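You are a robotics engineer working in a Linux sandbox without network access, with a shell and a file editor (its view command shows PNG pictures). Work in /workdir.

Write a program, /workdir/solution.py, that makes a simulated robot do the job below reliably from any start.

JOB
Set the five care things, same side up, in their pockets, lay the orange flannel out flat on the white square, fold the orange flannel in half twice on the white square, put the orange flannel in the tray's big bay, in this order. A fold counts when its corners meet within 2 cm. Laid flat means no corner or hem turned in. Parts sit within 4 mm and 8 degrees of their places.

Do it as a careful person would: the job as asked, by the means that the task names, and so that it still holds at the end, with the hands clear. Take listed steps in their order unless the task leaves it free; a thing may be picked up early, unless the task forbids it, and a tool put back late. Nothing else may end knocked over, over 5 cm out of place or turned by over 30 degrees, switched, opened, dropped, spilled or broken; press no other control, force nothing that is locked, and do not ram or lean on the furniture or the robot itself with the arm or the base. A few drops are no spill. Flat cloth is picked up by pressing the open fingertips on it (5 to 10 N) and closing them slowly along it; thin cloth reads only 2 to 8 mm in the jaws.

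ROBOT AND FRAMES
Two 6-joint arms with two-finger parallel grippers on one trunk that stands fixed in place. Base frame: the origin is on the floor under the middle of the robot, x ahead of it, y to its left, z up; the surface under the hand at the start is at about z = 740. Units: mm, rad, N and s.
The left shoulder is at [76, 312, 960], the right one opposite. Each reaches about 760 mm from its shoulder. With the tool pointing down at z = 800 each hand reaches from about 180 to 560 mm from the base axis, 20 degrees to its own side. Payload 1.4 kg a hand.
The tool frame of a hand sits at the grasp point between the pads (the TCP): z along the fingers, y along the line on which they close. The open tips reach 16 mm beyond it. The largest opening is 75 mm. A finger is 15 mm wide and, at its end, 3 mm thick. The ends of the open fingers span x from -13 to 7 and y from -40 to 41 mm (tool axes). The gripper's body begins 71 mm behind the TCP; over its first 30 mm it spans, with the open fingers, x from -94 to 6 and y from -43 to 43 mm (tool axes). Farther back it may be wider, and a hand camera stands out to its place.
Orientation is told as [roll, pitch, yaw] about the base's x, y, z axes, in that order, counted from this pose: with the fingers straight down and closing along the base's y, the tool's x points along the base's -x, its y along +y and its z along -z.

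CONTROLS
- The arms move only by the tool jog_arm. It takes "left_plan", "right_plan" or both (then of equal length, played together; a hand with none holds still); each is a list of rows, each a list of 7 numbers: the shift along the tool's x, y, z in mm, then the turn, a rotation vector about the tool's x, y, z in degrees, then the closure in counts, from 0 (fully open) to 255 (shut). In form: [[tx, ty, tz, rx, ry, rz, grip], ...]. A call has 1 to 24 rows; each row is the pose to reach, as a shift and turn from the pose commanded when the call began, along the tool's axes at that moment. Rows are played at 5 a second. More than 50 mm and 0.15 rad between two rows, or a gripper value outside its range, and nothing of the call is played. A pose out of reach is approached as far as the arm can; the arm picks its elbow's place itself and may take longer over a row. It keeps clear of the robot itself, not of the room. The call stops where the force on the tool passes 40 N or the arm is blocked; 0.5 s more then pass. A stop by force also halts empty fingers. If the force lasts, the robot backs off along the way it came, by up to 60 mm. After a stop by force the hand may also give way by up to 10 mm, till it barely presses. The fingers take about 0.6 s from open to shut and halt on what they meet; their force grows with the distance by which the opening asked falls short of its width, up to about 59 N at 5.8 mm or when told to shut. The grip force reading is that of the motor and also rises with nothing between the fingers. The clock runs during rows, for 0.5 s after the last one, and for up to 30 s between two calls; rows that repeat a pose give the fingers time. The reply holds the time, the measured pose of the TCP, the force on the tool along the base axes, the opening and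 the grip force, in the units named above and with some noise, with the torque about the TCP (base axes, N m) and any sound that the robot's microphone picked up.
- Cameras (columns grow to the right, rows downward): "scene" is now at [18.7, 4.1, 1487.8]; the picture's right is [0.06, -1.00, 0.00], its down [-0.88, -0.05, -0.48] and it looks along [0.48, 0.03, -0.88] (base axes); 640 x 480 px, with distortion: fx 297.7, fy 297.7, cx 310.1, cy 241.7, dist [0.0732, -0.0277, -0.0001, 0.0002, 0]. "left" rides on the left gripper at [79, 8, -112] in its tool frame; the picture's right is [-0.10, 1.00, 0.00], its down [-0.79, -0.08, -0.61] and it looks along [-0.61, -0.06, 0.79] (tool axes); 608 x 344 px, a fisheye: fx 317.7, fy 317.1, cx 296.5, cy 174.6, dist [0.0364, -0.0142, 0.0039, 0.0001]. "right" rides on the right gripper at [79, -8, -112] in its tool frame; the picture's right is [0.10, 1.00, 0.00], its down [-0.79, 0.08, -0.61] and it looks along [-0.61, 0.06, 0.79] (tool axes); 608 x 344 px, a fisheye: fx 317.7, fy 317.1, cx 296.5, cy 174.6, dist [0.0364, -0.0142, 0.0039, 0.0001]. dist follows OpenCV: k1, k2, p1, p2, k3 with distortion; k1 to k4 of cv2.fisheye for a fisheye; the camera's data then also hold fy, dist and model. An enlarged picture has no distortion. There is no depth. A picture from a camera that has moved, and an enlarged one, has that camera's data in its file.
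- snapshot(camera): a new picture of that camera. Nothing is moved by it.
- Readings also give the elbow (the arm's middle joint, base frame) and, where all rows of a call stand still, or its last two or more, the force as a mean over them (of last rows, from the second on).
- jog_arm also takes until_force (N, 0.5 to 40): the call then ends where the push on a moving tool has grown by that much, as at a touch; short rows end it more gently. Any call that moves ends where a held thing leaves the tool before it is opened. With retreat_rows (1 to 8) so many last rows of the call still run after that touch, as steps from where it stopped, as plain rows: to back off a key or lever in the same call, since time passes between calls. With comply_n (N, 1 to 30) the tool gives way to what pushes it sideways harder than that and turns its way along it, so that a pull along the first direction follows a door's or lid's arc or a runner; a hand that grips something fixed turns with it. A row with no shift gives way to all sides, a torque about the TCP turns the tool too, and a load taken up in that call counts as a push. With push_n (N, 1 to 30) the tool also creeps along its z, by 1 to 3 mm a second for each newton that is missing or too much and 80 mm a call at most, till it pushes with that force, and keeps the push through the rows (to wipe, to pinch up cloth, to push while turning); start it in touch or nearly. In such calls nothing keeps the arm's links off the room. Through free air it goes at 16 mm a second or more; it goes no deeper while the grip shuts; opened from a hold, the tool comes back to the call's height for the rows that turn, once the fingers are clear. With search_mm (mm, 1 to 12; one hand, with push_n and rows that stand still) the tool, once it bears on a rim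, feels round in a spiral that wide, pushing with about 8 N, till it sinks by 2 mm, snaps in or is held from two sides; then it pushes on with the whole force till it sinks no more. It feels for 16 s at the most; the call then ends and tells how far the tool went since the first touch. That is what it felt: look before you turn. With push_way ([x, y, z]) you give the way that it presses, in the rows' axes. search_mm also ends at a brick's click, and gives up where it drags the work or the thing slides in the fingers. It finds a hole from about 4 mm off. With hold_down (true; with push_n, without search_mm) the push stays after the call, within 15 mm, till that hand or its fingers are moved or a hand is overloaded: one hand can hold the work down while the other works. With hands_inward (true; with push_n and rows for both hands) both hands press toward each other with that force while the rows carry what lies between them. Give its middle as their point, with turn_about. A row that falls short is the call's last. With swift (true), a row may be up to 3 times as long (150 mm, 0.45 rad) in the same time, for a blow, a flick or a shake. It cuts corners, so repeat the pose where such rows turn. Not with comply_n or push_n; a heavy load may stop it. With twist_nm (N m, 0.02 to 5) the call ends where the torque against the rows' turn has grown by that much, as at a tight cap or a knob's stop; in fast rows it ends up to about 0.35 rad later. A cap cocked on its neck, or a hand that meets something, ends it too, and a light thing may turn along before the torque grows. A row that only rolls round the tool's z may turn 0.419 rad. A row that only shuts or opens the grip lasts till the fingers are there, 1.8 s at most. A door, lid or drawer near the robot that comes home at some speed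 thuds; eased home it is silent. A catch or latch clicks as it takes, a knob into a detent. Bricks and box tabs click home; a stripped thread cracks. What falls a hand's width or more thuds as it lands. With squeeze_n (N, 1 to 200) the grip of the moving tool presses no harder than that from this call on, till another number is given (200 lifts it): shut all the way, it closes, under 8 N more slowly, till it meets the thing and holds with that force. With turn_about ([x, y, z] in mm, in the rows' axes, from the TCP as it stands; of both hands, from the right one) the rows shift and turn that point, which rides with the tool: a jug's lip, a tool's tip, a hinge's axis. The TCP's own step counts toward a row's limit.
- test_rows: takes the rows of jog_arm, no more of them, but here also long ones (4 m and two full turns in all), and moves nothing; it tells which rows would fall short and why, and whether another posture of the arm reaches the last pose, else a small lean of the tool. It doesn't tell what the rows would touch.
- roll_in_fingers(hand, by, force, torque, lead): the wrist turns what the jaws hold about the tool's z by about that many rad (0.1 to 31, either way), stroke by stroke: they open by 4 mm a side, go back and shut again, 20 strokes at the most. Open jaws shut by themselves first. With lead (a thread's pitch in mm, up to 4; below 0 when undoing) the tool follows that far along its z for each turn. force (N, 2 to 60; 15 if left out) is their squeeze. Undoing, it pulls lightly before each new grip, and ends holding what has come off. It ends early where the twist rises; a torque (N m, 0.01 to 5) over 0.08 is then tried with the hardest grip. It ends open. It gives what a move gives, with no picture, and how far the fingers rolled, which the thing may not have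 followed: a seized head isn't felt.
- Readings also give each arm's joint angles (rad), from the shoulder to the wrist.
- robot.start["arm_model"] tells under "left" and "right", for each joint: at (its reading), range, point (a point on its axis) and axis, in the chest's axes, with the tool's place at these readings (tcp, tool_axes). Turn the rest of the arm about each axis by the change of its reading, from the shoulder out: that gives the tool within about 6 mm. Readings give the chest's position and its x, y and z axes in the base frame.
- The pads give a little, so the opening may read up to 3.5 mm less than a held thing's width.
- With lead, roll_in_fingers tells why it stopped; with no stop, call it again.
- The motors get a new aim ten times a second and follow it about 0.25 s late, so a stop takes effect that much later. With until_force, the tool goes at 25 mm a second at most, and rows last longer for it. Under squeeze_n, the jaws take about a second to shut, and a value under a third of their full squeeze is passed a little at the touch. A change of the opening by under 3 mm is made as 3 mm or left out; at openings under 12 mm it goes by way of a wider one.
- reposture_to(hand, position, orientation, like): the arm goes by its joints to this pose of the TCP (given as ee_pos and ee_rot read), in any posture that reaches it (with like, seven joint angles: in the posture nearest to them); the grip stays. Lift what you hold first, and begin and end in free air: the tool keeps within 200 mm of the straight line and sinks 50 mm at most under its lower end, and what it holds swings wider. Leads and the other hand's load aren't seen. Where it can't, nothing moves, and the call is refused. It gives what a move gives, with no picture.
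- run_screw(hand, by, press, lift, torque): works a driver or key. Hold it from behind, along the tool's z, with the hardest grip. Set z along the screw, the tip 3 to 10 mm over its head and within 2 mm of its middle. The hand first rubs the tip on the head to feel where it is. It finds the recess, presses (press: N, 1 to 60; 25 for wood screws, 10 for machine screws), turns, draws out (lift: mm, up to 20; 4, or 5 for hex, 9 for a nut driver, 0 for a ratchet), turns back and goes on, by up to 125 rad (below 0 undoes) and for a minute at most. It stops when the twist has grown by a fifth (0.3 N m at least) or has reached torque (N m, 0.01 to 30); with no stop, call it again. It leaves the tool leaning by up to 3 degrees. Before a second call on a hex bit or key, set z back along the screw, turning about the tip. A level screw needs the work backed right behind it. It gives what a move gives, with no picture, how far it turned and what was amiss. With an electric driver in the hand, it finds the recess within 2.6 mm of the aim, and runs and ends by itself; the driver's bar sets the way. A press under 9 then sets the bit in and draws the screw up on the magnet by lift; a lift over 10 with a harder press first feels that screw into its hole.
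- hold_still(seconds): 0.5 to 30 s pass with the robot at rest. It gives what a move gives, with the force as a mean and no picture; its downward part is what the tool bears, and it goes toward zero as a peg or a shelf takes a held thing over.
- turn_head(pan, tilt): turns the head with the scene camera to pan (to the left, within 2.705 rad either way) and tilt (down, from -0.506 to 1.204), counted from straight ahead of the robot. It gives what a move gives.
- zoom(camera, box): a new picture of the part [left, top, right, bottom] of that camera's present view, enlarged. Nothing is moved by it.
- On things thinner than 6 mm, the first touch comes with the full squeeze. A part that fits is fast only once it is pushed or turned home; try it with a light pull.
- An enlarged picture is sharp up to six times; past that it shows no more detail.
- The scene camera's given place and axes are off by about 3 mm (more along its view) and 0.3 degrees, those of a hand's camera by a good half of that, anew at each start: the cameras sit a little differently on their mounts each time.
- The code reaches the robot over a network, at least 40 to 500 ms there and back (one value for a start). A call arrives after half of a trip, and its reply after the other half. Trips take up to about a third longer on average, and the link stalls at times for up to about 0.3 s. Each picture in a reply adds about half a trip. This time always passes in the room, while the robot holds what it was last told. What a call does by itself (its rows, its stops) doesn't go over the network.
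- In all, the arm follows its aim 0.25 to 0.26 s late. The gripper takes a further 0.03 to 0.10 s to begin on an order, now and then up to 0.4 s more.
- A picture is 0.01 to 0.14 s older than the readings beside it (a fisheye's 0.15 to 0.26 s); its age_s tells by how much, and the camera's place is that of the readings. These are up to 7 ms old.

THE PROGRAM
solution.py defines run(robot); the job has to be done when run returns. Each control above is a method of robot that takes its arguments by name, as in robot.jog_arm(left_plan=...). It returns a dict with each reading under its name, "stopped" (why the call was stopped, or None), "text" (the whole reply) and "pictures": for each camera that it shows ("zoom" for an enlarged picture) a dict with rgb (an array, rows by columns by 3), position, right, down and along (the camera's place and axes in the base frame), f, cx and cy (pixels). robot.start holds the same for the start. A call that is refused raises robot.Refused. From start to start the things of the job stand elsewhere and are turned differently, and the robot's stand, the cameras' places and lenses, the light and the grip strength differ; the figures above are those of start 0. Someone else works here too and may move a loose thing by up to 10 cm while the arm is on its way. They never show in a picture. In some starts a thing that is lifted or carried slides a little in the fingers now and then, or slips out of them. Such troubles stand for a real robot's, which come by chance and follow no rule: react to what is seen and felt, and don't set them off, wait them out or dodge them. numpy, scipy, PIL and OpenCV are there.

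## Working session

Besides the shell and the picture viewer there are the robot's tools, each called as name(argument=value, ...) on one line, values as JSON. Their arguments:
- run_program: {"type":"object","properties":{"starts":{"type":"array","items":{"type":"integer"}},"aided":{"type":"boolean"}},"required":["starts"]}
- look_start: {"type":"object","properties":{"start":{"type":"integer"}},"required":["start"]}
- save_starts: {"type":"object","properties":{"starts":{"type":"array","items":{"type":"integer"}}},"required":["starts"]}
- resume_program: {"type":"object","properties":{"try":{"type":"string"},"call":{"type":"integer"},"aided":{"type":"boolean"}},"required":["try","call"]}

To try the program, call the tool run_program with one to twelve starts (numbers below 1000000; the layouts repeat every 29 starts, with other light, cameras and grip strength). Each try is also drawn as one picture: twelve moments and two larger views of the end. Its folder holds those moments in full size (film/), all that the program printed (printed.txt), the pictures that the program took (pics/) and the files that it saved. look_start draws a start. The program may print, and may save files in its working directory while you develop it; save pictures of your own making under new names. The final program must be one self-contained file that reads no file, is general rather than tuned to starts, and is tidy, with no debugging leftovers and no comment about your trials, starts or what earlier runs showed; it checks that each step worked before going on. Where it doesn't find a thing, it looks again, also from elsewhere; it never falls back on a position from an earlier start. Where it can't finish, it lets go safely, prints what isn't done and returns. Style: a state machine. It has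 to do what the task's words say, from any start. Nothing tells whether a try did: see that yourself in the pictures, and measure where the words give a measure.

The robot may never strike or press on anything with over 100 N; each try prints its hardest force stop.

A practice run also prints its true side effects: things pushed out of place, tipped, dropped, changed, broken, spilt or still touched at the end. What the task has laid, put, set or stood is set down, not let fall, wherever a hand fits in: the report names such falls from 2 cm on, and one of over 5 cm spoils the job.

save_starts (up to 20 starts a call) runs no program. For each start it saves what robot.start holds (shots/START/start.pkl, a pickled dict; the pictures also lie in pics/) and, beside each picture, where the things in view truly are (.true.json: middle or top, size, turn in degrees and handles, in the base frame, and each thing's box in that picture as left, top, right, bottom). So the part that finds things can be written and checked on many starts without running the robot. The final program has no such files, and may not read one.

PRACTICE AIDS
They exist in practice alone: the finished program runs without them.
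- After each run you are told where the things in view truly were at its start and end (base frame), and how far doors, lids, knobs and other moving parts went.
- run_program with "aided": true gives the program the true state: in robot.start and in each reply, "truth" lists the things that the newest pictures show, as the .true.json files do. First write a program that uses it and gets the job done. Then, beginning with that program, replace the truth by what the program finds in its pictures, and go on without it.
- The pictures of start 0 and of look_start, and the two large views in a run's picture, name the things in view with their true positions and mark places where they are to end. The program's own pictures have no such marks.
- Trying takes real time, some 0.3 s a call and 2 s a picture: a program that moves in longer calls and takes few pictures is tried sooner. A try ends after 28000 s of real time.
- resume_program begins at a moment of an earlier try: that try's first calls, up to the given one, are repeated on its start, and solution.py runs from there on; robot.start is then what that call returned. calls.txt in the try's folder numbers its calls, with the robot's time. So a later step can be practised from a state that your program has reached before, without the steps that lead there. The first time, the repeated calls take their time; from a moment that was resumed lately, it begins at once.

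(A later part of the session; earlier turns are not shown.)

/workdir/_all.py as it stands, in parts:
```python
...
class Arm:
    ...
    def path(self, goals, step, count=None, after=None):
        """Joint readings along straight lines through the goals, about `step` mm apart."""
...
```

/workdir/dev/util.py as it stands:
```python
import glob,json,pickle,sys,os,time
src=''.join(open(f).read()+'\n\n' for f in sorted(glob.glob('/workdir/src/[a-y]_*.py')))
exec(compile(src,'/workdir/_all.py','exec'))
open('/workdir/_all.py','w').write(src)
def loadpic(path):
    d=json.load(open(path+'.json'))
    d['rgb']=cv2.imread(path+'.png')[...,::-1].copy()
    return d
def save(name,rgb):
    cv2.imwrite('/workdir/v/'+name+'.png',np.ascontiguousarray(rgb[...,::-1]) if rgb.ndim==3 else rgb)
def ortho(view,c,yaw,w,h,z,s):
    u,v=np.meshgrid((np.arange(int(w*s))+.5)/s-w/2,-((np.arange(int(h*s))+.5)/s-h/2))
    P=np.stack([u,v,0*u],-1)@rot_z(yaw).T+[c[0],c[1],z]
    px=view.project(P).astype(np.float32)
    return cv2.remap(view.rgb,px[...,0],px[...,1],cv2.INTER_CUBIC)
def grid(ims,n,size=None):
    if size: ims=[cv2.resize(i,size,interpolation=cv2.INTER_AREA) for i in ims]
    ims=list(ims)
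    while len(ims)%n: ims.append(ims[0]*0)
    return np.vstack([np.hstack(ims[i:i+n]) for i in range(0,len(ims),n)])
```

```bash
cd /workdir && cat src/h_survey.py src/f_scene.py dev/t19.py; cat dev/c2.py dev/m.sh
```

```text
def hide_things(view, things, grow=3):
    """The view's mask with these things added."""
    mask = getattr(view, "hidden", np.zeros(view.rgb.shape[:2], np.uint8)).copy()
    for thing in things:
        cover(mask, view, apply(thing.T, thing.kind.hull), grow)
    return mask


def largest_part(mask):
    labels, count = ndimage.label(mask)
    return labels == 1 + np.bincount(labels.ravel())[1:].argmax() if count else labels > 0


def offset_from(T, place, kind):
    """How far (mm) and by what turn (rad) a thing is off a place."""
    turn = 0.0 if kind.round else abs(wrap(yaw_of(T) - yaw_of(place), math.pi))
    return np.linalg.norm(T[:2, 3] - place[:2, 3]), turn


def fits_around(view, kind, guess, spread):
    """Fits of a thing from a guess; one that lies on its side is tried with its top every way."""
    if kind.upright is kind:
        return [fit_thing(view, kind, guess, spread)]
    return [fit_thing(view, kind, guess @ pose(rot_z(turn), [0, 0, 0]), spread[:5] + (0.3,), 7.0)
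            for turn in np.arange(8) * math.pi / 4]


class Survey:
    """Keeps the table's model up to date from the scene camera; the arms have to be parked."""

    def __init__(self, head, table):
        self.head, self.table = head, table

    def all(self):
        self.head.overview()
        view = self.tray()
        self.cloth()
        found = [thing for kind in KINDS for pocket in kind.pockets for thing in self.in_pocket(view, kind, pocket)]
        for kind in (BRUSH, TIN, JAR, ERASER):
            while sum(thing.kind.upright is kind for thing in found) < len(kind.pockets):
                thing = self.loose(kind, found)
                if thing is None:
                    break
                found.append(thing)
        self.table.things = found

    def tray(self):
        view = self.head.close_up_of(self.table.tray, TRAY_SIZE)
        hidden = hide_things(view, [thing for thing in self.table.things if thing.pocket])
        tray, share = self.head.fit_flat(view, tray_edges, self.table.tray, (8, 6, 4, 3, 2, 1.5, 1), hidden)
        note('tray', tray[:2, 3], math.degrees(yaw_of(tray)), share)  #D
        if share < 0.55:
            other, other_share, other_view = self.head.find_tray()
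            if other_share > share:
                tray, share, view = other, other_share, other_view
        if share < 0.3:
            raise Trouble("the tray is not to be seen")
        self.table.tray = tray
        return view

    def cloth(self):
        grid = ground_grid(self.head.TABLE_LOW, self.head.TABLE_HIGH, TABLE + 4, 3.0)
        mask = largest_part(from_above(self.head.wide, cloth_mask(self.head.wide), grid) > 127)
        if mask.sum() > 200:
            (x, y), (length, width), turn = cv2.minAreaRect(np.float32(grid[mask][:, :2]))
            self.table.cloth = (flat_pose(x, y, math.radians(turn)), (length + 8, width + 8, 18.0))

    def in_pocket(self, view, kind, pocket):
        """The thing at a pocket, if there is one: seated, or caught on the rim."""
        place, rim = self.table.pocket_pose(pocket), TRAY_TOP - POCKET_FLOOR
        T, match = fit_thing(view, kind, place, reach=3.0, above=rim + 1)
        off, turn = offset_from(T, place, kind)
        if match > 0.3: note('pocket', kind.name, off, math.degrees(turn), match)  #D
        if match > 0.7 and off < 3.2 and turn < 0.1:
            return [Thing(kind, T, pocket)]
        caught = [place @ nudged(np.eye(4), [*way * 2, rim / 2, *way[::-1] * [1, -1] * rim / kind.size[1::-1], 0])
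                  for way in np.array([[1, 0], [-1, 0], [0, 1], [0, -1]])] + [shifted(place, UP * rim)]
        fits = [fit_thing(view, kind, guess, (3, 3, 1.5, 0.05, 0.05, 0.1), 4.0, rim) for guess in caught] if match > 0.25 else []
        if fits: note('caught', [(offset_from(T, place, kind)[0].round(1), round(m, 2)) for T, m in fits])  #D
        T, match = max(fits, key=lambda fit: fit[1] - offset_from(fit[0], place, kind)[0] / 40, default=(None, 0))
        return [Thing(kind, T)] if match > 0.7 else []

    def support(self, T):
        """The height of what a thing at this place would stand on."""
        local = apply(inverse(self.table.tray), T[:3, 3])
        if plan_distance(local, TRAY_SIZE, 8) > 0:
            return 0.0
        return BAY_FLOOR if plan_distance(local - BAY_CENTRE, BAY_SIZE, 0) < -15 else TRAY_TOP - 3

    def loose(self, kind, found):
        """One more thing of the kind, apart from those found; or None."""
        head, known = self.head, [thing for thing in self.table.things if thing.kind.upright is kind]
        guesses = [likely_places(head.wide, shape, head.TABLE_LOW, head.TABLE_HIGH, 5) for shape in [kind] + kind.lying[:1]]
        guesses = [T for rank in range(5) for places in guesses for T in places[rank:rank + 1]]
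        best, tried = (0.5, None), []
        for guess in guesses + [thing.T for thing in known]:
            if any(thing.covers(guess[:3, 3], 8) for thing in found) or any(np.linalg.norm(guess[:2, 3] - p) < 20 for p in tried):
                continue
            for thing in known:
                if thing.sure and thing.T is not guess and np.all(offset_from(guess, thing.T, kind) < np.array([7, 0.2])):
                    return thing
            tried.append(guess[:2, 3])
            match, thing = self.closer_look(kind, guess)
            if match > best[0] and not any(other.covers(thing.T[:3, 3], 8) for other in found):
                best = (match, thing)
            if best[0] > 0.7:
                break
        return best[1]

    def closer_look(self, kind, near):
        view, base = self.head.close_up_of(near, kind.size, 45), self.support(near)
        spread = (6, 6, 4, 0.2, 0.2, 0.15) if base else (6, 6, 0.01, 1e-4, 1e-4, 0.15)
        best = (0.0, None)
        for shape in [kind] + kind.lying:
            for guess in likely_places(view, shape, near[:2, 3] - 75, near[:2, 3] + 75, 1, base, 1.5):
                for T, match in fits_around(view, shape, guess, spread):
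                    note('look', shape.name, shape.size, T[:3, 3], math.degrees(yaw_of(T)), match)  #D
                    match -= 0 if shape is kind else 0.1
                    if match > best[0]:
                        best = (match, Thing(shape, T, sure=match > 0.8 and base == 0))
            if best[0] > 0.88:
                break
        return best
def table_colour(view, otherwise=None):
    """The log colour of the blue table in a picture, if it shows enough of it."""
    colours = np.log(view.rgb[::3, ::3].reshape(-1, 3) + 4.0)
    blue = colours[(colours[:, 2] - colours[:, 0] > 0.25) & (colours[:, 1] > 3.4)]
    return np.median(blue, 0) if len(blue) > 1500 or otherwise is None else otherwise


def tints(view):
    """Red against green, blue against green and brightness, as logs, less those of the table."""
    if not hasattr(view, "tints"):
        c = np.log(cv2.GaussianBlur(view.rgb.astype(np.float32), (0, 0), 0.7) + 4) - np.float32(view.table)
        view.tints = np.dstack([c[..., 0] - c[..., 1], c[..., 2] - c[..., 1], c[..., 1]])
    return view.tints


def likeness(colours, tint, spread=(0.08, 0.09, 0.3)):
    """How near colours are to a range of tints, given by its two ends."""
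    first, last = np.float32(tint) / np.float32(spread)
    off, span = colours / np.float32(spread) - first, last - first
    off = off - np.clip(off @ span / (span @ span), 0, 1)[..., None] * span
    return np.exp(-0.5 * (off ** 2).sum(-1))


def cloth_mask(view, grow=0):
    colours = tints(view)
    mask = (colours[..., 0] > 0.6) & (colours[..., 1] < -0.68) & (colours[..., 0] - colours[..., 1] > 1.32)
    return cv2.dilate(np.uint8(mask) * 255, np.ones((2 * grow + 1,) * 2))


def ground_grid(low, high, z, step):
    x, y = np.meshgrid(np.arange(low[0], high[0], step), np.arange(low[1], high[1], step), indexing="ij")
    return np.dstack([x, y, np.full_like(x, z)])


def from_above(view, image, grid):
    """What an image of the view shows at the points of a grid; nought where they are out of sight."""
    pixels = view.project(grid)
    seen = view.inside(pixels, 0) & ((grid - view.T[:3, 3]) @ view.T[:3, 2] > 0)
    values = sample(image, pixels)
    values[~seen] = 0
    return values


def best_places(image, grid, size, corner, yaws, count, band=(-np.inf, -1.0), ring=(3.0, 11.0)):
    """Where a rounded rectangle is best filled (in a band of distances from its outline) and ringed by nothing."""
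    step = grid[1, 0, 0] - grid[0, 0, 0]
    half = step * math.ceil((math.hypot(*size[:2]) / 2 + ring[1]) / step)
    patch = ground_grid((-half, -half), (half + step / 2, half + step / 2), 0, step)
    scores = []
    for yaw in yaws:
        d = plan_distance(patch @ rot_z(yaw), size, corner)
        inner, outer = (d > band[0]) & (d < band[1]), (d > ring[0]) & (d < ring[1])
        kernel = np.float32(inner / inner.sum() - 0.8 * outer / outer.sum())
        scores.append(cv2.filter2D(image, -1, kernel, borderType=cv2.BORDER_CONSTANT))
    score, turn, places = np.max(scores, 0), np.argmax(scores, 0), []
    for _ in range(count):
        i = np.unravel_index(score.argmax(), score.shape)
        places.append((float(score[i]), grid[i][0], grid[i][1], yaws[turn[i]]))
        score[np.linalg.norm(grid - grid[i], axis=-1) < max(size[:2]) * 0.6] = -1
    return places


def likely_places(view, kind, low, high, count, base=0.0, step=2.0):
    """Poses within a region at which the picture has the colour and shape of the kind's top."""
    grid = ground_grid(low, high, TABLE + base + kind.height - 2, step)
    image = likeness(from_above(view, tints(view), grid), kind.tint)
    yaws = [0.0] if kind.round else np.arange(0, math.pi, math.pi / 24)
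    return [flat_pose(x, y, yaw, TABLE + base)
            for score, x, y, yaw in best_places(image, grid, kind.size - 3, kind.corner - 1.5, yaws, count) if score > 0.06]


def fit_thing(view, kind, guess, spread=(6, 6, 0.01, 1e-4, 1e-4, 0.15), reach=5.0, above=-1.0, axes=np.eye(3)):
    """Fit a thing's pose to a picture; gives the pose and how well it matches (0 to 1).
    spread: how far it may be off the guess, along and about the given axes."""
    scale = view.f[0] / np.linalg.norm(guess[:3, 3] - view.T[:3, 3])
    reaches = [max(1.0, scale * reach * share) for share in (1, 0.7, 0.5, 0.3, 0.2, 0.12, 0.1)]
    views = [(view, lambda thing, camera: kind.edges(thing, camera, above), getattr(view, "hidden", None))]
    middle = apply(guess, [0, 0, kind.grip])
    x, _, share, count = fit_edges(views, lambda x, i: (nudged(guess, x, middle), view.T), np.zeros(6),
                                   lambda x: (x.reshape(2, 3) @ axes).ravel() / spread, reaches)
    T = nudged(guess, x, middle)
    top = ground_grid((-0.3, -0.3), (0.31, 0.31), 1, 0.1).reshape(-1, 3) * kind.size
    colour = np.median(from_above(view, tints(view), apply(T, top)), 0)
    shade = 1.5 if view.model == "fisheye" else 0.45
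    tint = min(1.0, 2 * float(likeness(colour, kind.tint, (0.13, 0.13, shade))))
    return T, share * tint * min(1.0, count / 25)


class Head:
    """The scene camera."""

    TABLE_LOW, TABLE_HIGH = (190.0, -720.0), (900.0, 720.0)

    def __init__(self, link):
        self.link, self.error, self.wide = link, np.eye(4), None

    def overview(self):
        self.wide = View(self.link.call("snapshot", camera="scene")["pictures"]["scene"])
        self.wide.T = self.error @ self.wide.T
        self.wide.table = table_colour(self.wide)
        return self.wide

    def close_up(self, points):
        """An enlarged picture that shows all these points."""
        pixels = self.wide.project(np.asarray(points, float))
        low, high = pixels.min(0), pixels.max(0)
        half = min(79, math.ceil(max(14, *((high - low) / [8, 6] + 1)))) * np.array([4, 3])
        middle = np.clip((low + high) / 2, half, [640, 480] - half).round()
        box = [int(v) for v in (*(middle - half), *(middle + half))]
        view = View(self.link.call("zoom", camera="scene", box=box)["pictures"]["zoom"])
        view.T, view.table = self.error @ view.T, self.wide.table
        return view

    def close_up_of(self, T, size, margin=20):
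        return self.close_up(apply(T, [[x * (size[0] / 2 + margin), y * (size[1] / 2 + margin), 10]
                                       for x in (-1, 1) for y in (-1, 1)]))

    def guess_tray(self):
        grid = ground_grid(self.TABLE_LOW, self.TABLE_HIGH, TABLE + 14, 5.0)
        image = likeness(from_above(self.wide, tints(self.wide), grid), TRAY_TINT, (0.09, 0.12, 0.5))
        _, x, y, yaw = best_places(image, grid, TRAY_SIZE, 8, np.radians(np.arange(0, 180, 3.0)), 1, ring=(5, 25))[0]
        return flat_pose(x, y, yaw)

    def guess_square(self):
        grid = ground_grid(self.TABLE_LOW, self.TABLE_HIGH, TABLE, 4.0)
        bright = cv2.morphologyEx(np.log(self.wide.rgb.min(2) + np.float32(4)), cv2.MORPH_TOPHAT, np.ones((7, 7)))
        image = np.minimum(from_above(self.wide, bright, grid), 0.5)
        size = (SQUARE_OUTER, SQUARE_OUTER)
        _, x, y, yaw = best_places(image, grid, size, 0, np.radians(np.arange(-45, 45, 2.5)), 1, (-9, 2), (8, 16))[0]
        return flat_pose(x, y, yaw)

    @staticmethod
    def fit_flat(view, model, guess, reaches=(16, 12, 8, 6, 4, 3, 2, 1.5, 1), hidden=None):
        start = np.array([guess[0, 3], guess[1, 3], yaw_of(guess)])
        x, _, share, _ = fit_edges([(view, model, hidden)], lambda x, i: (flat_pose(*x), view.T), start,
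                                   lambda x: (x - start) / [20, 20, 0.2], reaches)
        return flat_pose(*x), share

    def find_tray(self):
        """The tray's pose, how well it matches, and the picture it was fitted in."""
        guess = self.guess_tray()
        view = self.close_up_of(guess, TRAY_SIZE, 30)
        fits = [self.fit_flat(view, tray_edges, guess @ pose(rot_z(turn), [0, 0, 0])) for turn in (0, math.pi)]
        return (*max(fits, key=lambda fit: fit[1]), view)

    def tape_edges(self, square, _):
        """The tape's edges, but for those behind the robot's own platform."""
        return TAPE[apply(square, TAPE.points)[:, 0] > self.TABLE_LOW[0] + 5]

    def find_square(self):
        guess = self.guess_square()
        view = self.close_up_of(guess, (SQUARE_OUTER, SQUARE_OUTER), 30)
        view.hidden = cloth_mask(view, 3)
        fits = [self.fit_flat(view, self.tape_edges, shifted(guess, [x, 0, 0]), (6, 4, 3, 2, 1.5, 1), view.hidden)
                for x in (0, -7, 7, -14, 14, -21, 21)]
        return (*max(fits, key=lambda fit: fit[1]), view)

    def find_fixtures(self):
        """The poses of the tray and of the square, or None. Their known sizes correct the camera's tilt and height."""
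        self.overview()
        tray, tray_share, tray_view = self.find_tray()
        square, square_share, square_view = self.find_square()
        note('fixtures', tray[:2, 3], tray_share, square[:2, 3], math.degrees(yaw_of(square)), square_share)  #D
        if tray_share < 0.45 or square_share < 0.45:
            return None
        views = [(tray_view, tray_edges, None), (square_view, self.tape_edges, square_view.hidden)]
        start = np.array([*tray[:2, 3], yaw_of(tray), *square[:2, 3], yaw_of(square), 0, 0, 0])
        pivot = (tray[:3, 3] + square[:3, 3]) / 2

        def camera_error(x):
            return nudged(np.eye(4), [0, 0, x[6], x[7], x[8], 0], pivot)

        x = fit_edges(views, lambda x, i: (flat_pose(*x[3 * i:3 * i + 3]), camera_error(x) @ views[i][0].T), start,
                      lambda x: (x - start) / [10, 10, 0.1, 10, 10, 0.1, 4, 0.005, 0.005], (2, 1.5, 1, 1))[0]
        self.error = camera_error(x) @ self.error
        note('camera', x[:2], x[3:5], math.degrees(x[5]), x[6], np.degrees(x[7:]))  #D
        return flat_pose(*x[:3]), flat_pose(*x[3:6])
exec(open('/workdir/dev/data.py').read())
import sys,types,time
N=[]
def note(*a): N.append(a)
def done_table(t):
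    tb=true_table(t); tb.cloth=None; tb.things=[]
    for kind in KINDS:
        for p in kind.pockets: tb.things.append(Thing(kind,tb.pocket_pose(p),p))
    return tb
def rect(c,l,w,th=0):
    fl=Flannel.__new__(Flannel); fl.middle=level(c); fl.corners=fl.middle+(Flannel.CORNERS*[l,w,0])@rot_z(th).T; return fl
def hands(n):
    st,t=shot(n); H=Hands(Link(FakeRobot(st)),done_table(t)); H.press=lambda *a:{}; H.together=H.lift_off=lambda *a,**k:None
    if not Stower.reaches_bay(H.table,H.right):
        for length in range(35,211,35):
            tb=Planner(H.table,H.arms).with_tray_moved(H.table.tray[:3,0]*length).table
            if Stower.reaches_bay(tb,H.right,turns=(0,.15,-.15),margin=14): H.table=tb; print('drawn',length,end=' '); break
    return H
if __name__=='__main__':
  for n in eval(sys.argv[1]):
    t0=time.process_time(); H=hands(n); L,R=H.arms; f1=FirstFold(H,None); f=SecondFold(H,None); s=Stower(H,None); out=[n]
    try:
        N.clear(); f.turn_strip(rect(f1.crease+[60,0,0],120,252)); P=N[-1][-1]; out+=[P[:2].round(),N[-1][1:3]]
        for th in (-.1,.1):
            al=toward(th); way=across(al); N.clear()
            for arm in (R,L):
                p=P+way*arm.sign*45; S=Scoop.find(H.table,arm,p+al*100+way*arm.sign*16,-way*arm.sign,arm.sign)
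                f.page(S,p+al*104,p-al*100); out.append(f'{S.dip}/{N[-2][2]:.1f},{N[-1][2]:.1f},{N[-1][3]:.1f}'.replace('0.','.'))
        N.clear(); s.turn_packet(rect(P-[60,0,0],128,128)); Q=N[-1][-1]; side,tow=s.way_in(); S,_=s.take_plan(Q-[0,64,0],toward(math.pi/2),side)
        s.pin(Q,toward(-math.pi/2)); out+=['|',Q[:2],N[-1][1:3],side,S.dip]
    except Exception as e: out.append(repr(e))
    print(*out,round(time.process_time()-t0))
@guarded
def run(robot):
    j=resume_any(robot,'126_*/ck_f2.pkl'); f=Stower(j.hands,j.head); FILM.append(1); j.folder=None
    f.turn_packet(f.look(),1); j.hands.park(); checkpoint('spun')
    f.stow(f.look(),42); j.hands.park(); note(f.out_of_bay(f.look())); checkpoint('in')
#!/bin/bash
# m.sh regex run...
re=$1; shift
for r in "$@"; do for d in /workdir/runs/$r*/; do echo "== $(basename $d)"; grep -v "^ " $d/notes.txt | grep -E "$re" | sed -E 's/flannel \[\[[^T]*\]\] \[[^T]*\] /fl /; s/array//g; s/([0-9]\.[0-9])[0-9]+/\1/g; s/\.0([^0-9])/\1/g; s/, +/,/g; s/ None//' | cut -c1-170; done; done
```

```bash
cd /workdir && cat src/e_arm.py; cat dev/c1.py dev/c3.py dev/c4.py; sed -n 1,60p src/d_shapes.py
```

```text
class Trouble(Exception):
    """A step could not be done."""


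def counts(opening):
    return float(np.clip(255 * (1 - opening / 75.0), 0, 255))


TIP = np.array([3.0, 0.0, 16.0])


def tips_at(point, yaw, tilt=0.0):
    """The tool's pose with the middle between the fingertips at the point."""
    R = tool_axes(yaw, tilt)
    return pose(R, np.asarray(point, float) - R @ TIP)


class Arm:
    """One arm. Its readings are off by unknown joint and mount errors, which it learns from its
    camera; all poses given to it and by it are the corrected ones."""

    SPREAD = np.array([0.03] * 6 + [7.0] * 3 + [2.0] * 3 + [0.003] * 3)
    FRICTION = np.array([0.002, 0.006, 0.005, 0.009, 0.01, 0.01])

    def __init__(self, link, side):
        self.link, self.side = link, side
        self.sign = 1 if side == "left" else -1
        self.kin = Kinematics(link.last, side)
        self.errors = np.zeros(len(self.SPREAD))
        self.sightings = []
        self.aim = self.read()
        self.mount = inverse(self.aim) @ View(link.last["pictures"][side]).T
        self.grip = counts(self.opening)
        self.offset, self.sense, self.table_colour = np.zeros(6), np.ones(6), None
        self.adrift, self.creep = False, -UP

    @property
    def opening(self):
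        return self.link.last[self.side + "_opening"]

    @property
    def joints(self):
        return np.array(self.link.last[self.side + "_joint angles"])[self.kin.used]

    @property
    def force(self):
        last = self.link.last
        return np.array(last.get(self.side + "_mean force", last[self.side + "_contact_force"]))

    @property
    def torque(self):
        return np.array(self.link.last[self.side + "_ft_torque"])

    @property
    def tip(self):
        return apply(self.tool, TIP)

    def down(self):
        """The way down, in the axes of the next call's rows."""
        return (-self.aim[2, :3]).round(4).tolist()

    def read(self):
        return reading_pose(self.link.last, self.side)

    def allow_for_creep(self):
        """A push moves the commanded pose on by a length that only the readings show."""
        self.aim = shifted(self.aim, self.creep * (self.creep @ (self.read()[:3, 3] - self.aim[:3, 3])))

    def renew_aim(self):
        """Stops and pushes leave the commanded pose uncertain; a move to a pose named outright makes it known again."""
        like = np.array(self.link.last[self.side + "_joint angles"], float)
        angles = Rotation.from_matrix(self.aim[:3, :3] @ TOOL_DOWN).as_euler("xyz")
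        try:
            self.link.call("reposture_to", hand=self.side, position=self.aim[:3, 3].tolist(), orientation=angles.tolist(),
                           like=like.tolist())
        except self.link.robot.Refused as refusal:
            note('REFUSED', refusal)  #D
            return
        self.adrift = False

    def sag(self, q):
        """How the wrist gives under the gripper's weight."""
        T, points, axes = self.kin.chain(q)
        moments = (np.cross(points[5] + 40 * T[:3, 2] - points, -UP) * axes).sum(1)
        return moments * np.array([0, 0, 0, 8e-5, 4e-5, 0])

    def correction(self, q, errors, sag=None):
        sag = self.sag(q) if sag is None else sag
        return pose(np.eye(3), errors[6:9]) @ self.kin.forward(q + errors[:6] + sag) @ inverse(self.kin.forward(q))

    @property
    def tool(self):
        return self.correction(self.joints, self.errors) @ self.read()

    def true_mount(self, errors):
        return nudged(self.mount, errors[9:])

    def picture(self):
        """A picture from the hand's camera, with its best known pose and the gripper masked."""
        view = View(self.link.call("snapshot", camera=self.side)["pictures"][self.side])
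        view.joints, view.read = self.joints, view.T @ inverse(self.mount)
        view.mount = self.mount
        view.hidden = gripper_mask(view, self.opening)
        view.table = self.table_colour = table_colour(view, self.table_colour)
        self.place(view)
        return view

    def place(self, view):
        view.tool = self.correction(view.joints, self.errors) @ view.read
        view.T = view.tool @ self.true_mount(self.errors)

    def learn(self, view, camera, info):
        """Take in a measured camera pose (info: its weight, for shifts and turns about the tool)."""
        spread = np.linalg.inv(info + 1e-6 * np.eye(6)) * 2 + np.diag([0.7] * 3 + [0.002] * 3) ** 2
        weight = np.linalg.cholesky(np.linalg.inv(spread)).T
        self.sightings.append((view.joints, self.sag(view.joints), view.read, camera, view.tool[:3, 3], weight))
        self.sightings = self.sightings[:8] + self.sightings[8:][-14:]
        for _ in range(2):
            info, pull = np.diag(self.SPREAD ** -2), -self.errors / self.SPREAD ** 2
            for q, sag, read, camera, about, weight in self.sightings:
                tool = self.correction(q, self.errors, sag) @ read
                expected = tool @ self.true_mount(self.errors)
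                step = camera @ inverse(expected)
                miss = weight @ np.concatenate([apply(step, about) - about, rotvec(step[:3, :3])])
                R, lever = tool[:3, :3], about - expected[:3, 3]
                J = np.zeros((6, len(self.errors)))
                J[:, :6] = self.kin.jacobian(q + self.errors[:6])[1]
                J[:3, 6:9], J[:3, 9:12], J[3:, 12:] = np.eye(3), R, R
                J[:3, 12:] = np.cross(R.T, lever).T
                J = weight @ J
                trust = 1 / (1 + miss @ miss / 36) if len(self.sightings) > 3 else 1.0
                info += trust * J.T @ J
                pull += trust * J.T @ miss
            self.errors = self.errors + np.linalg.solve(info, pull)

    def joints_for(self, goal):
        """The joint readings at which the tool truly stands at the goal, or None."""
        q = self.kin.solve(shifted(goal, -self.errors[6:9]), 0.1)
        if q is None:
            return None
        q = q - self.errors[:6] - self.sag(q)
        return q if q[2] > 0.3 and self.kin.within(q, 0.015) else None

    def bearing(self, point):
        return math.atan2(point[1] - self.kin.foot[1], point[0] - self.kin.foot[0])

    def easy_joints(self, goal, bend=0.55):
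        """The joint angles at the goal if it is in reach with room to spare in the elbow and the wrist."""
        q = self.kin.solve(shifted(goal, -self.errors[6:9]))
        if q is None:
            return None
        q = q - self.errors[:6]
        return q if q[2] > bend and self.kin.within(q, 0.07) else None

    def comfortable(self, goal, bend=0.62):
        return self.easy_joints(goal, bend) is not None

    def least_tilt(self, points, yaw, most=0.85, least=0.0):
        """The smallest tilt about the level closing line at which the fingertips reach all the points."""
        for tilt in np.arange(least, most + 0.01, 0.05):
            if all(self.comfortable(tips_at(p, yaw, tilt)) for p in points):
                return tilt
        return None

    def aim_joints(self):
        q = self.kin.solve(self.aim, 0.1)
        return self.joints if q is None else q

    def true_pose(self, q):
        return self.correction(q, self.errors) @ self.kin.forward(q)

    def path(self, goals, step, count=None, after=None):
        """Joint readings along straight lines through the goals, about `step` mm apart."""
        q0 = self.aim_joints() if after is None else after
        p0 = self.true_pose(q0)[:3, 3]
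        rows = []
        for goal in goals:
            q1 = self.need_joints(goal)
            turns = [self.kin.forward(q0 + (q1 - q0) * s)[:3, :3] for s in np.linspace(0, 1, 5)]
            turn = 4 * max(np.linalg.norm(rotvec(a.T @ b)) for a, b in zip(turns, turns[1:]))
            n = count or max(1, math.ceil(np.linalg.norm(goal[:3, 3] - p0) / step), math.ceil(turn / min(0.13, step / 200)))
            for s in np.arange(1, n) / n:
                q = q0 + (q1 - q0) * s
                R = self.true_pose(q)[:3, :3]
                straight = self.joints_for(pose(R, p0 + (goal[:3, 3] - p0) * s))
                rows.append(q if straight is None else straight)
            rows.append(q1)
            q0, p0 = q1, goal[:3, 3]
        return rows

    def poses(self, path):
        """The poses to command for a path, split where a step would be too long for one row."""
        poses, q0, T0 = [], self.aim_joints(), self.aim
        for q in path:
            T = self.kin.forward(q)
            n = max(math.ceil(np.linalg.norm(T[:3, 3] - T0[:3, 3]) / 47),
                    math.ceil(np.linalg.norm(rotvec(T0[:3, :3].T @ T[:3, :3])) / 0.14))
            poses += [self.kin.forward(q0 + (q - q0) * i / n) for i in range(1, n)] + [T]
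            q0, T0 = q, T
        return poses

    def rows(self, poses, grips=None):
        grips = [self.grip] * len(poses) if grips is None else grips
        steps = [inverse(self.aim) @ T for T in poses]
        return [[round(float(v), 3) for v in (*D[:3, 3], *np.degrees(rotvec(D[:3, :3])), g)] for D, g in zip(steps, grips)]

    def play(self, poses, grips=None, **options):
        """Command the poses; gives the reason for a stop, if any."""
        return play(self.link, {self: (poses, grips)}, **options)

    def move(self, *goals, step=40.0, rest=0, lead=0.0, **options):
        path = self.path(goals, step, after=self.aim_joints() - lead)
        poses = self.poses([q + lead for q in path])
        return self.play(poses + poses[-1:] * rest, **options)

    def need_joints(self, goal):
        q = self.joints_for(goal)
        if q is None:
            raise Trouble(f"the {self.side} hand does not reach {np.round(goal[:3, 3])}")
        return q

    def settle(self, goal, onward, tolerance=1.0, tries=4):
        """Come to rest right on the goal, about to go on toward the pose `onward`.

        Friction holds each joint back from its command by an amount that stays the same as long as
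        it moves the same way. So the arm takes a run-up, and learns by how much the command must lead."""
        target = self.need_joints(goal)
        way = self.need_joints(between(goal, onward, 10 / np.linalg.norm(onward[:3, 3] - goal[:3, 3]))) - target
        self.sense = np.where(np.abs(way) > 0.0008, np.sign(way), self.sense)
        run_up = self.sense * np.maximum(np.abs(way) * 1.3, self.FRICTION * 2 + 0.005)
        for attempt in range(tries):
            stopped = self.play(self.poses([target + self.lead - run_up * s for s in (1, 1, 0.6, 0.3, 0.1, 0, 0, 0, 0)]))
            if stopped:
                raise Trouble(stopped)
            reached = self.kin.solve(self.read(), 0.1)
            miss = inverse(goal) @ self.tool
            note('settle', miss[:3, 3], np.degrees(rotvec(miss[:3, :3])), (self.lead * 1000).round(), ((target - reached) * 1000).round(1), self.sense)  #D
            if reached is None or np.linalg.norm(miss[:2, 3]) + 0.4 * abs(miss[2, 3]) + 50 * np.linalg.norm(rotvec(miss[:3, :3])) < tolerance:
                return
            self.offset = self.offset + np.clip(target - reached, -0.03, 0.03) * (0.9 if attempt == 0 else 0.6)

    @property
    def lead(self):
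        return self.offset + self.FRICTION * self.sense

    def glide(self, start, goal, step=5.0, rest=2, **options):
        """Go on in a straight line from where the arm has settled."""
        n = max(1, math.ceil(np.linalg.norm(goal[:3, 3] - start[:3, 3]) / step))
        path = [self.need_joints(between(start, goal, min(1, i / n))) + self.lead for i in range(1, n + 1 + rest)]
        return self.play(self.poses(path), **options)

    def shut(self):
        """Shut the nearly closed jaws on cloth in one go, since the last bit of a gradual closing gets lost."""
        for attempt in range(3):
            if attempt:
                self.play([self.aim] * 2, [counts(6)] * 2)
            self.play([self.aim] * 3, [255.0] * 3, squeeze_n=200)
            note('shut', self.side, self.opening, self.link.last[self.side + "_grasp_force"], self.link.last['stopped'])  #D
            if self.link.last[self.side + "_grasp_force"] > 30:
                break

    def within_limits(self, aim, margin=0.03):
        """The pose to command instead of one for which joints would have to pass their ends."""
        q = self.kin.solve(aim, 0.7)
        return aim if q is None else self.kin.forward(np.clip(q, self.kin.range[:, 0] + margin, self.kin.range[:, 1] - margin))

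    def set_opening(self, opening, rows=1, rest=1, **options):
        grips = list(np.linspace(self.grip, counts(opening), rows + 1)[1:]) + [counts(opening)] * rest
        return self.play([self.aim] * len(grips), grips, **options)


def play(link, plans, **options):
    """Play the poses and grips of one arm or of both together, in as many calls as it takes."""
    length = max(len(poses) for poses, _ in plans.values())
    for first in range(0, length, 24):
        rows, ends = {}, {}
        for arm, (poses, grips) in plans.items():
            take = [min(i, len(poses) - 1) for i in range(first, min(length, first + 24))]
            rows[arm.side + "_plan"] = arm.rows([poses[i] for i in take], grips and [grips[i] for i in take])
            ends[arm] = poses[take[-1]]
        reply = link.call("jog_arm", **rows, **options)
        stopped = reply["stopped"] or ("a row fell short" if "hand out of reach" in reply["text"] else None)
        for arm, end in ends.items():
            arm.grip, arm.adrift = rows[arm.side + "_plan"][-1][6], arm.adrift or bool(stopped) or "push_n" in options
            if "push_n" in options:
                arm.creep = arm.aim[:3, :3] @ options["push_way"]
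            arm.aim = arm.read() if stopped else end
            if "push_n" in options:
                arm.allow_for_creep()
        if stopped:
            return stopped
    return None


class Link:
    """The calls to the robot, and its newest readings."""

    def __init__(self, robot):
        self.robot, self.last = robot, robot.start

    def call(self, name, **arguments):
        reply = getattr(self.robot, name)(**arguments)
        if "left_ee_pos" in reply:
            self.last = reply
        return reply
@guarded
def run(robot):
    j=Job(robot); JOB[:]=[j]; j.run(); j.hands.park(); f=j.folder=Folder(j.hands,j.head); checkpoint('things')
    for i in range(7):
        fl=f.look()
        if not f.on_its_place(fl): f.draw_to_place(fl)
        elif not fl.is_flat(8): f.stretch(fl)
        else: break
        j.hands.park()
    checkpoint('flat')
    f.fold_once(fl); fl=f.look(); checkpoint('f1')
    f.turn_strip(fl); fl=f.look(); checkpoint('turned'); FILM.append(1); f.fold_again(fl); f.look(); checkpoint('f2')
def scoop(point, height, heading, dip, opening, side):
    middle = toward(heading) * math.sin(dip) * opening / 2
    return fingertips(point + middle, height + math.cos(dip) * opening / 2, heading + side * math.pi / 2, 0, side * (dip - math.pi / 2))
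def lower_tip(arm):
    T=arm.tool; c=[apply(T,TIP+[0,s*arm.opening/2,0]) for s in (1,-1)]; return min(c,key=lambda p:p[2])
def jaws(arm,p,z,hd,dip,op,rows=5):
    st=np.linspace(arm.opening,op,rows+1)[[*range(1,rows+1),rows,rows]]
    return ([arm.kin.forward(arm.need_joints(scoop(p,z,hd,dip,max(3.,g),arm.sign))) for g in st],[counts(g) for g in st])
@guarded
def run(robot):
    j=resume(robot,'/workdir/runs/066_start14/ck_turned.pkl'); f=j.folder; L,R=f.left,f.right; H=f.hands
    C=f.look().corners; u=unit(C[1]+C[2]-C[0]-C[3]); v=across(u); OFF=0; DIP=math.radians(34); OP=22
    eR=C[:2].mean(0)+u*OFF; eL=C[2:].mean(0)+u*OFF; hL=angle_of(-v); hR=angle_of(v); m=C.mean(0)
    R.grip=counts(OP); o=H.press({R:scoop(eR-v*16,0,hR,DIP,OP,-1)},2); zR=lower_tip(R)[2]-TABLE; note('floor',zR)
    L.grip=counts(62); H.press({L:fingertips(eR+v*42,0,hL,.8)},6); L.set_opening(50,4,2); R.picture(); snap(eR,50)
    for d in (8,24):
        st=R.move(scoop(eR+v*d,zR,hR,DIP,OP,-1),step=4,rest=2,**o); note('in',lower_tip(R)-eR,st,R.force)
    R.picture(); snap(eR,50)
    pR=level(lower_tip(R)); st=play(H.link,{R:jaws(R,pR,zR+1,hR,DIP,0)},squeeze_n=200); note('clamp',R.opening,st)
    H.lift_off([L],20); L.grip=counts(OP); o=H.press({L:scoop(eL+v*14,0,hL,DIP,OP,1)},2); zL=lower_tip(L)[2]-TABLE; note('floor',zL)
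    st=L.move(scoop(eL-v*28,zL,hL,DIP,OP,1),step=4,rest=2,**o); note('in',lower_tip(L)-eL,st,L.force)
    pL=level(lower_tip(L)); st=play(H.link,{L:jaws(L,pL,zL+1,hL,DIP,0)},squeeze_n=200); note('clamp',L.opening,st); snap(m,100)
    checkpoint('both')
def scoop(point, height, heading, dip, opening, side):
    middle = toward(heading) * math.sin(dip) * opening / 2
    return fingertips(point + middle, height + math.cos(dip) * opening / 2, heading + side * math.pi / 2, 0, side * (dip - math.pi / 2))
def lower_tip(arm):
    T=arm.tool; c=[apply(T,TIP+[0,s*arm.opening/2,0]) for s in (1,-1)]; return min(c,key=lambda p:p[2])
def jaws(arm,p,z,hd,dip,op,rows=5):
    st=np.linspace(arm.opening,op,rows+1)[[*range(1,rows+1),rows,rows]]
    return ([arm.kin.forward(arm.need_joints(scoop(p,z,hd,dip,max(3.,g),arm.sign))) for g in st],[counts(g) for g in st])
@guarded
def run(robot):
    j=resume(robot,'/workdir/runs/071_start14/ck_both.pkl'); f=j.folder; L,R=f.left,f.right; H=f.hands
    DIP=math.radians(34); P={a:level(lower_tip(a)) for a in (R,L)}; Z={R:1.6,L:-2.8}
    v=unit(P[L]-P[R]); u=-across(v); hd={R:angle_of(v),L:angle_of(-v)}; m=(P[L]+P[R])/2; span=np.linalg.norm(P[L]-P[R]); note(L.opening,R.opening,span)
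    def st(p,h,dip=DIP,more=0): return {a:scoop(p+v*a.sign*(span+more)/2,Z[a]+h,hd[a],dip,3,a.sign) for a in (R,L)}
    def go(S,step,rest): r=H.together({a:[s[a] for s in S] for a in (R,L)},step,rest); note('go',L.opening,R.opening,r)
    L.grip=R.grip=255
    go([st(m,6)],3,4); go([st(m,50,.3,6),st(m,150,.3,6)],12,2); note('hang',(own()-L.tip)[:,2].round()); snap(level(m,80),100)
    end=m-u*60
    go([st(end+u*175,150,.3,6)],14,4)
    go([st(end+u*r,h*1.07,DIP-(DIP-.3)*min(1,h/57),6) for r,h in TOW],10,2); snap(end+u*60,100)
    p={a:level(lower_tip(a)) for a in P}
    play(H.link,{a:jaws(a,p[a],Z[a]+6,hd[a],DIP,14) for a in P})
    H.together({a:[shifted(a.tool,v*a.sign*32+UP*6),shifted(a.tool,v*a.sign*45+UP*40)] for a in P},6,1); H.park(); f.look()
def flat_pose(x, y, yaw, z=TABLE):
    return pose(rot_z(yaw), [x, y, z])


def yaw_of(T):
    return math.atan2(T[1, 0], T[0, 0])


def block(length, width, bottom, top, corner, bevel):
    """Points on a block with round corners and rounded upper and lower edges."""
    rise, turn = np.meshgrid(np.linspace(-1, 1, 10) * math.pi / 2, (np.arange(40) + 0.5) * math.pi / 20)
    out = np.stack([np.cos(turn), np.sin(turn)], -1)
    inset = corner - bevel * (1 - np.cos(rise))
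    plan = np.sign(out) * [length / 2 - corner, width / 2 - corner] + out * inset[..., None]
    height = np.where(rise > 0, top - bevel, bottom + bevel) + bevel * np.sin(rise)
    return np.dstack([plan, height]).reshape(-1, 3)


def plan_distance(points, size, corner):
    """How far points lie outside a centred rectangle with round corners (negative inside)."""
    d = np.abs(points[..., :2]) - np.asarray(size[:2]) / 2 + corner
    return np.linalg.norm(np.maximum(d, 0), axis=-1) + np.minimum(d.max(-1), 0) - corner


class Kind:
    """A kind of care thing. Its frame stands in the middle of its underside.

    tint: the range of colours of its top against the table's (see `tints`); grip: the height to hold it at;
    pockets: the places of its pockets in the tray; parts: the convex parts whose outlines show;
    marks: edges on its top, each with the least slope of a distant view that shows them;
    ranging: how far to trust the distance that its size in a picture gives (0 to 1)."""

    def __init__(self, name, size, corner, tint, grip, pockets, parts=(), marks=(), ranging=0.0):
        self.name, self.size, self.corner, self.tint, self.grip = name, np.array(size, float), corner, tint, grip
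        self.pockets, self.parts, self.marks, self.ranging = pockets, parts, marks, ranging
        self.round = 2 * corner >= max(size[:2])
        self.height, self.upright, self.lying = self.size[2], self, []
        self.hull = block(size[0], size[1], 0, size[2], corner, 0)[[0, 9] + np.arange(0, 400, 20)[:, None]].reshape(-1, 3)

    def edges(self, thing, camera, above=-1.0):
        eye = apply(inverse(thing), camera[:3, 3])
        aside = np.linalg.norm(eye[:2]) - 65
        edges = sum((mark for mark, slope in self.marks if eye[2] - self.height > slope * aside), Edges())
        for cloud, kind, darker, low, high in self.parts:
            outline = silhouette(cloud, eye, kind)
            outline = outline[(outline.points[:, 2] >= max(low, above)) & (outline.points[:, 2] <= high)]
            edges += outline.flipped() if darker else outline
        return edges


class Lying(Kind):
    """A kind of thing that has fallen on its side, with its top toward +y; its own axis `across` is along x."""

    def __init__(self, upright, across, tint, grip):
        size = (upright.size[across], upright.height, upright.size[1 - across])
        super().__init__(upright.name, size, 2, tint, grip, [])
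        R = rot([-math.pi / 2, 0, 0]) @ rot_z(across * math.pi / 2)
        self.upright, self.across, self.own = upright, across, pose(R, [0, -size[1] / 2, size[2] / 2])
        upright.lying.append(self)
```

```bash
cd /workdir && sed -n '/^class Stower/,$p' dev/n_129.py; cat dev/data.py; python3 - <<'E'
import json
t=json.load(open('/workdir/start0/pics/000_scene.true.json')) if __import__('os').path.exists('/workdir/start0/pics/000_scene.true.json') else json.load(open(__import__('glob').glob('/workdir/shots/0/pics/*scene*.true.json')[0]))
t=t if isinstance(t,list) else t.get('things',t)
for x in t:
    if any(k in x['name'] for k in ('flannel','bay','square','tray')): print(x)
E
```

```text
class Stower(ClothWork):
    """Takes the folded flannel by its last crease with the right hand, and lays it in the tray's bay."""

    LIFT = ((8, 40, 0.6), (35, 90, 0.8), (60, 135, 1.0), (60, 190, 1.0))
    TOW = ((66, 190, 1.0), (66, 135, 1.0), (62, 112, 1.0), (42, 92, 0.9), (16, 66, 0.8), (-14, 38, 0.8), (-34, 18, 0.8), (-46, 11, 0.8))

    @classmethod
    def tow(cls, table, arm, turns=(0, 0.15, -0.15, 0.3, -0.3), sides=(-1, 1), margin=11):
        """The side for the hand's camera and the poses that lay the hanging flannel in the bay; None if that is out of reach."""
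        for turn, side, quarter in itertools.product(turns, sides, (0, 1, -1)):
            scoop = Scoop(arm, wrap(yaw_of(table.tray), math.pi / 2) + quarter * math.pi / 2 + turn, side)
            tools = scoop.track(table, level(apply(table.tray, BAY_CENTRE)), cls.TOW, margin)
            if tools:
                return side, tools
        return None

    @classmethod
    def reaches_bay(cls, table, arm, **options):
        """Whether the bay will be in reach when all things sit in their pockets."""
        full = copy.copy(table)
        full.things = [Thing(kind, table.pocket_pose(pocket), pocket) for kind in KINDS for pocket in kind.pockets]
        return cls.tow(full, arm, **options) is not None

    def way_in(self):
        way = self.tow(self.table, self.right) or self.tow(self.table, self.right, margin=5)
        if way is None:
            raise Trouble("the bay is out of reach")
        return way

    def take_plan(self, crease, way, side):
        """The scoop that takes the flannel at this point of its crease, and the poses that peel it off the table; or None."""
        scoop = Scoop.find(self.table, self.right, crease, way, side, (0, 0.1, -0.1, 0.2, -0.2))
        lift = scoop and scoop.track(self.table, crease + scoop.way * 20, self.LIFT, 11)
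        return lift and (scoop, lift)

    def turn_packet(self, flannel):
        """Spin the flannel under the open left hand till its last crease, now at the far side, faces the right hand."""
        side, way = self.way_in()[0], toward(math.pi / 2)

        def awkwardness(place):
            plans = [self.take_plan(place - way * aside, way, side) for aside in (63, 78)]
            return math.inf if None in plans else plans[1][0].dip + np.linalg.norm(place - level([355, 150])) / 1000

        places = sorted((level([x, y]) for x in (330, 355, 380) for y in range(120, 271, 30)), key=awkwardness)
        middle, turn = flannel.middle, -math.pi / 2 - flannel.turn
        hold = unit(flannel.corners[0] - middle) * 12
        spins = ([fingertips(middle + (place - middle) * s + rot_z(turn * s) @ hold, 0, flannel.turn + yaw + turn * s) for s in np.linspace(0, 1, 7)]
                 for place in places for yaw in (math.pi / 4, -math.pi / 4))
        spin = next((tools for tools in spins if all(hand_is_clear(self.table, self.left, tool, 75) for tool in tools)), None)
        if spin is None:
            raise Trouble("the flannel is out of reach")
        self.left.grip = counts(75)
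        self.draw_along({self.left: spin}, 8)

    def pin(self, point, way):
        """Hold the flannel down with the left hand's fingertips, which lean along the way."""
        self.left.grip = counts(5)
        options = sorted(itertools.product((0, 0.3, 0.6, 0.9), (0.6, 0.45, 0.75, 0.3)), key=lambda option: option[0] + abs(option[1] - 0.6))
        tools = (fingertips(point, 0, angle_of(way) + turn, tilt) for turn, tilt in options)
        tool = next((tool for tool in tools if self.clear(self.left, tool) and self.clear(self.left, shifted(tool, UP * 50))), None)
        if tool is None:
            raise Trouble("the flannel is out of reach")
        self.hands.press({self.left: tool}, 4)

    def stow(self, flannel, depth):
        side, tow = self.way_in()
        way = toward(flannel.turn + math.pi / 2)
        crease = flannel.reach_from(flannel.middle, -way)
        plan = self.take_plan(crease, way, side)
        if plan is None:
            raise Trouble("the flannel is out of reach")
        scoop, lift = plan
        self.pin(crease + way * 55, -way)
        scoop.touch_down(self.hands, crease - scoop.way * 18)
        scoop.slide(crease + scoop.way * depth)
        self.hands.lift_off([self.left], 45)
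        self.hands.park(self.left)
        if not scoop.clamp(2.8):
            raise Trouble("the flannel's crease was not caught")
        if FILM: tipshot(scoop.arm, 60)  #D
        self.carry([{self.right: lift[0]}], 10, 3)
        if scoop.leaves_layer():
            raise Trouble("a layer of the flannel was missed")
        self.carry([{self.right: tool} for tool in lift[1:]], 14, 1)
        if FILM: snap(self.right.tip, 120)  #D
        self.carry([{self.right: tow[0]}], 22, 5)
        self.carry([{self.right: tool} for tool in tow[1:]], 10, 2)
        if FILM: snap(self.right.tip, 140)  #D
        self.let_go(self.right)

    def out_of_bay(self, flannel):
        """The shift that would bring all of the flannel inside the bay's walls."""
        points = apply(inverse(self.table.tray), flannel.view.on_plane(flannel.pixels, TABLE + BAY_FLOOR + 8)) - BAY_CENTRE
        beyond = np.maximum(np.array([points.max(0), -points.min(0)])[:, :2] - np.array(BAY_SIZE) / 2, 0)
        return self.table.tray[:3, :2] @ (beyond[1] - beyond[0])
exec(open('/workdir/dev/util.py').read())
def shot(n):
    st=pickle.load(open(f'/workdir/shots/{n}/start.pkl','rb'))
    t=json.load(open(glob.glob(f'/workdir/shots/{n}/pics/*scene.true.json')[0]))['things']
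    return st,t
def tr(t,key): return [x for x in t if key in x['name'] and 'goal' not in x['name'] and ('bay' not in x['name'] or key=='bay')]
def runlog(run):
    d=glob.glob(f'/workdir/runs/{run}/')[0]
    st,LOG,extra=pickle.load(open(d+'log.pkl','rb'))
    fs=sorted(glob.glob(d+'pics/*.png'),key=lambda f:int(os.path.basename(f).split('_')[0]))
    fs=[f for f in fs if not os.path.basename(f).startswith('000_')]
    n=sum(len(r.get('pictures') or {}) for _,_,r in LOG); fs=fs[len(fs)-n:]
    out=[];k=0;last=st
    for name,args,rec in LOG:
        if 'left_ee_pos' in rec: last=rec
        for c,p in (rec.get('pictures') or {}).items():
            p=dict(p); p['rgb']=cv2.imread(fs[k])[...,::-1].copy(); k+=1
            out.append(dict(cam=c,args=args,pic=p,truth=rec.get('truth'),last=last,file=fs[k-1]))
    return st,out
KEY={'tin':TIN,'jar':JAR,'brush':BRUSH,'eraser':ERASER}
class FakeRobot:
    def __init__(s,st): s.start=st
def true_table(t):
    x=tr(t,'tray')[0]; tb=Table(flat_pose(*x['centre'][:2],math.radians(x['yaw'])),flat_pose(*tr(t,'square')[0]['top'][:2],0))
    for k,kind in KEY.items():
        for x in tr(t,k): tb.things.append(Thing(kind,flat_pose(*x['centre'][:2],math.radians(x['yaw']))))
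    c=np.array(tr(t,'orange')[0]['own_corners'],np.float32)[:,:2]; (cx,cy),(w,h),a=cv2.minAreaRect(c.copy())
    tb.cloth=(flat_pose(cx,cy,math.radians(a)),(w+6,h+6,18))
    return tb
def fake_arms(st):
    link=Link(FakeRobot(st)); return [Arm(link,'left'),Arm(link,'right')]
class Replay:
    """a link that hands out the pictures of a run"""
    def __init__(s,pics): s.pics=list(pics)
    def call(s,name,**k):
        p=s.pics.pop(0); return {'pictures':{p['cam']:p['pic']}}
def note(*a): print(*[np.round(x,2) if isinstance(x,(float,np.ndarray)) else x for x in a])
def draw(v,edges,im=None,c=(255,0,0)):
    im=v.rgb.copy() if im is None else im
    for p in v.project(edges.points): cv2.circle(im,(int(p[0]*8),int(p[1]*8)),6,c,-1,cv2.LINE_AA,3)
    return im
{'name': 'wooden care tray', 'centre': [550.0, -190.0, 751.0], 'size': [332.0, 220.0, 22.0], 'yaw': 153.0, 'tilt': 0, 'foot_top_z': [740.0, 762.0], 'box': [327, 154, 441, 269]}
{'name': 'orange flannel', 'centre': [468.0, 167.0, 749.0], 'corners': [[512.0, 12.0, 743.0], [565.0, 255.0, 741.0], [421.0, 317.0, 741.0], [376.0, 80.0, 741.0]], 'top_z': 772.0, 'own_corners': [[376.0, 80.0, 741.0], [512.0, 12.0, 743.0], [565.0, 255.0, 741.0], [421.0, 317.0, 741.0]], 'lies_open': 0.57, 'box': [208, 198, 316, 256]}
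{'name': 'white square', 'top': [397.0, 180.0, 740.0], 'size': [340.0, 340.0], 'yaw': -90.0}
{'name': "tray's big bay", 'top': [609.0, -220.0, 745.0], 'size': [182.0, 202.0], 'yaw': 153.0}
```

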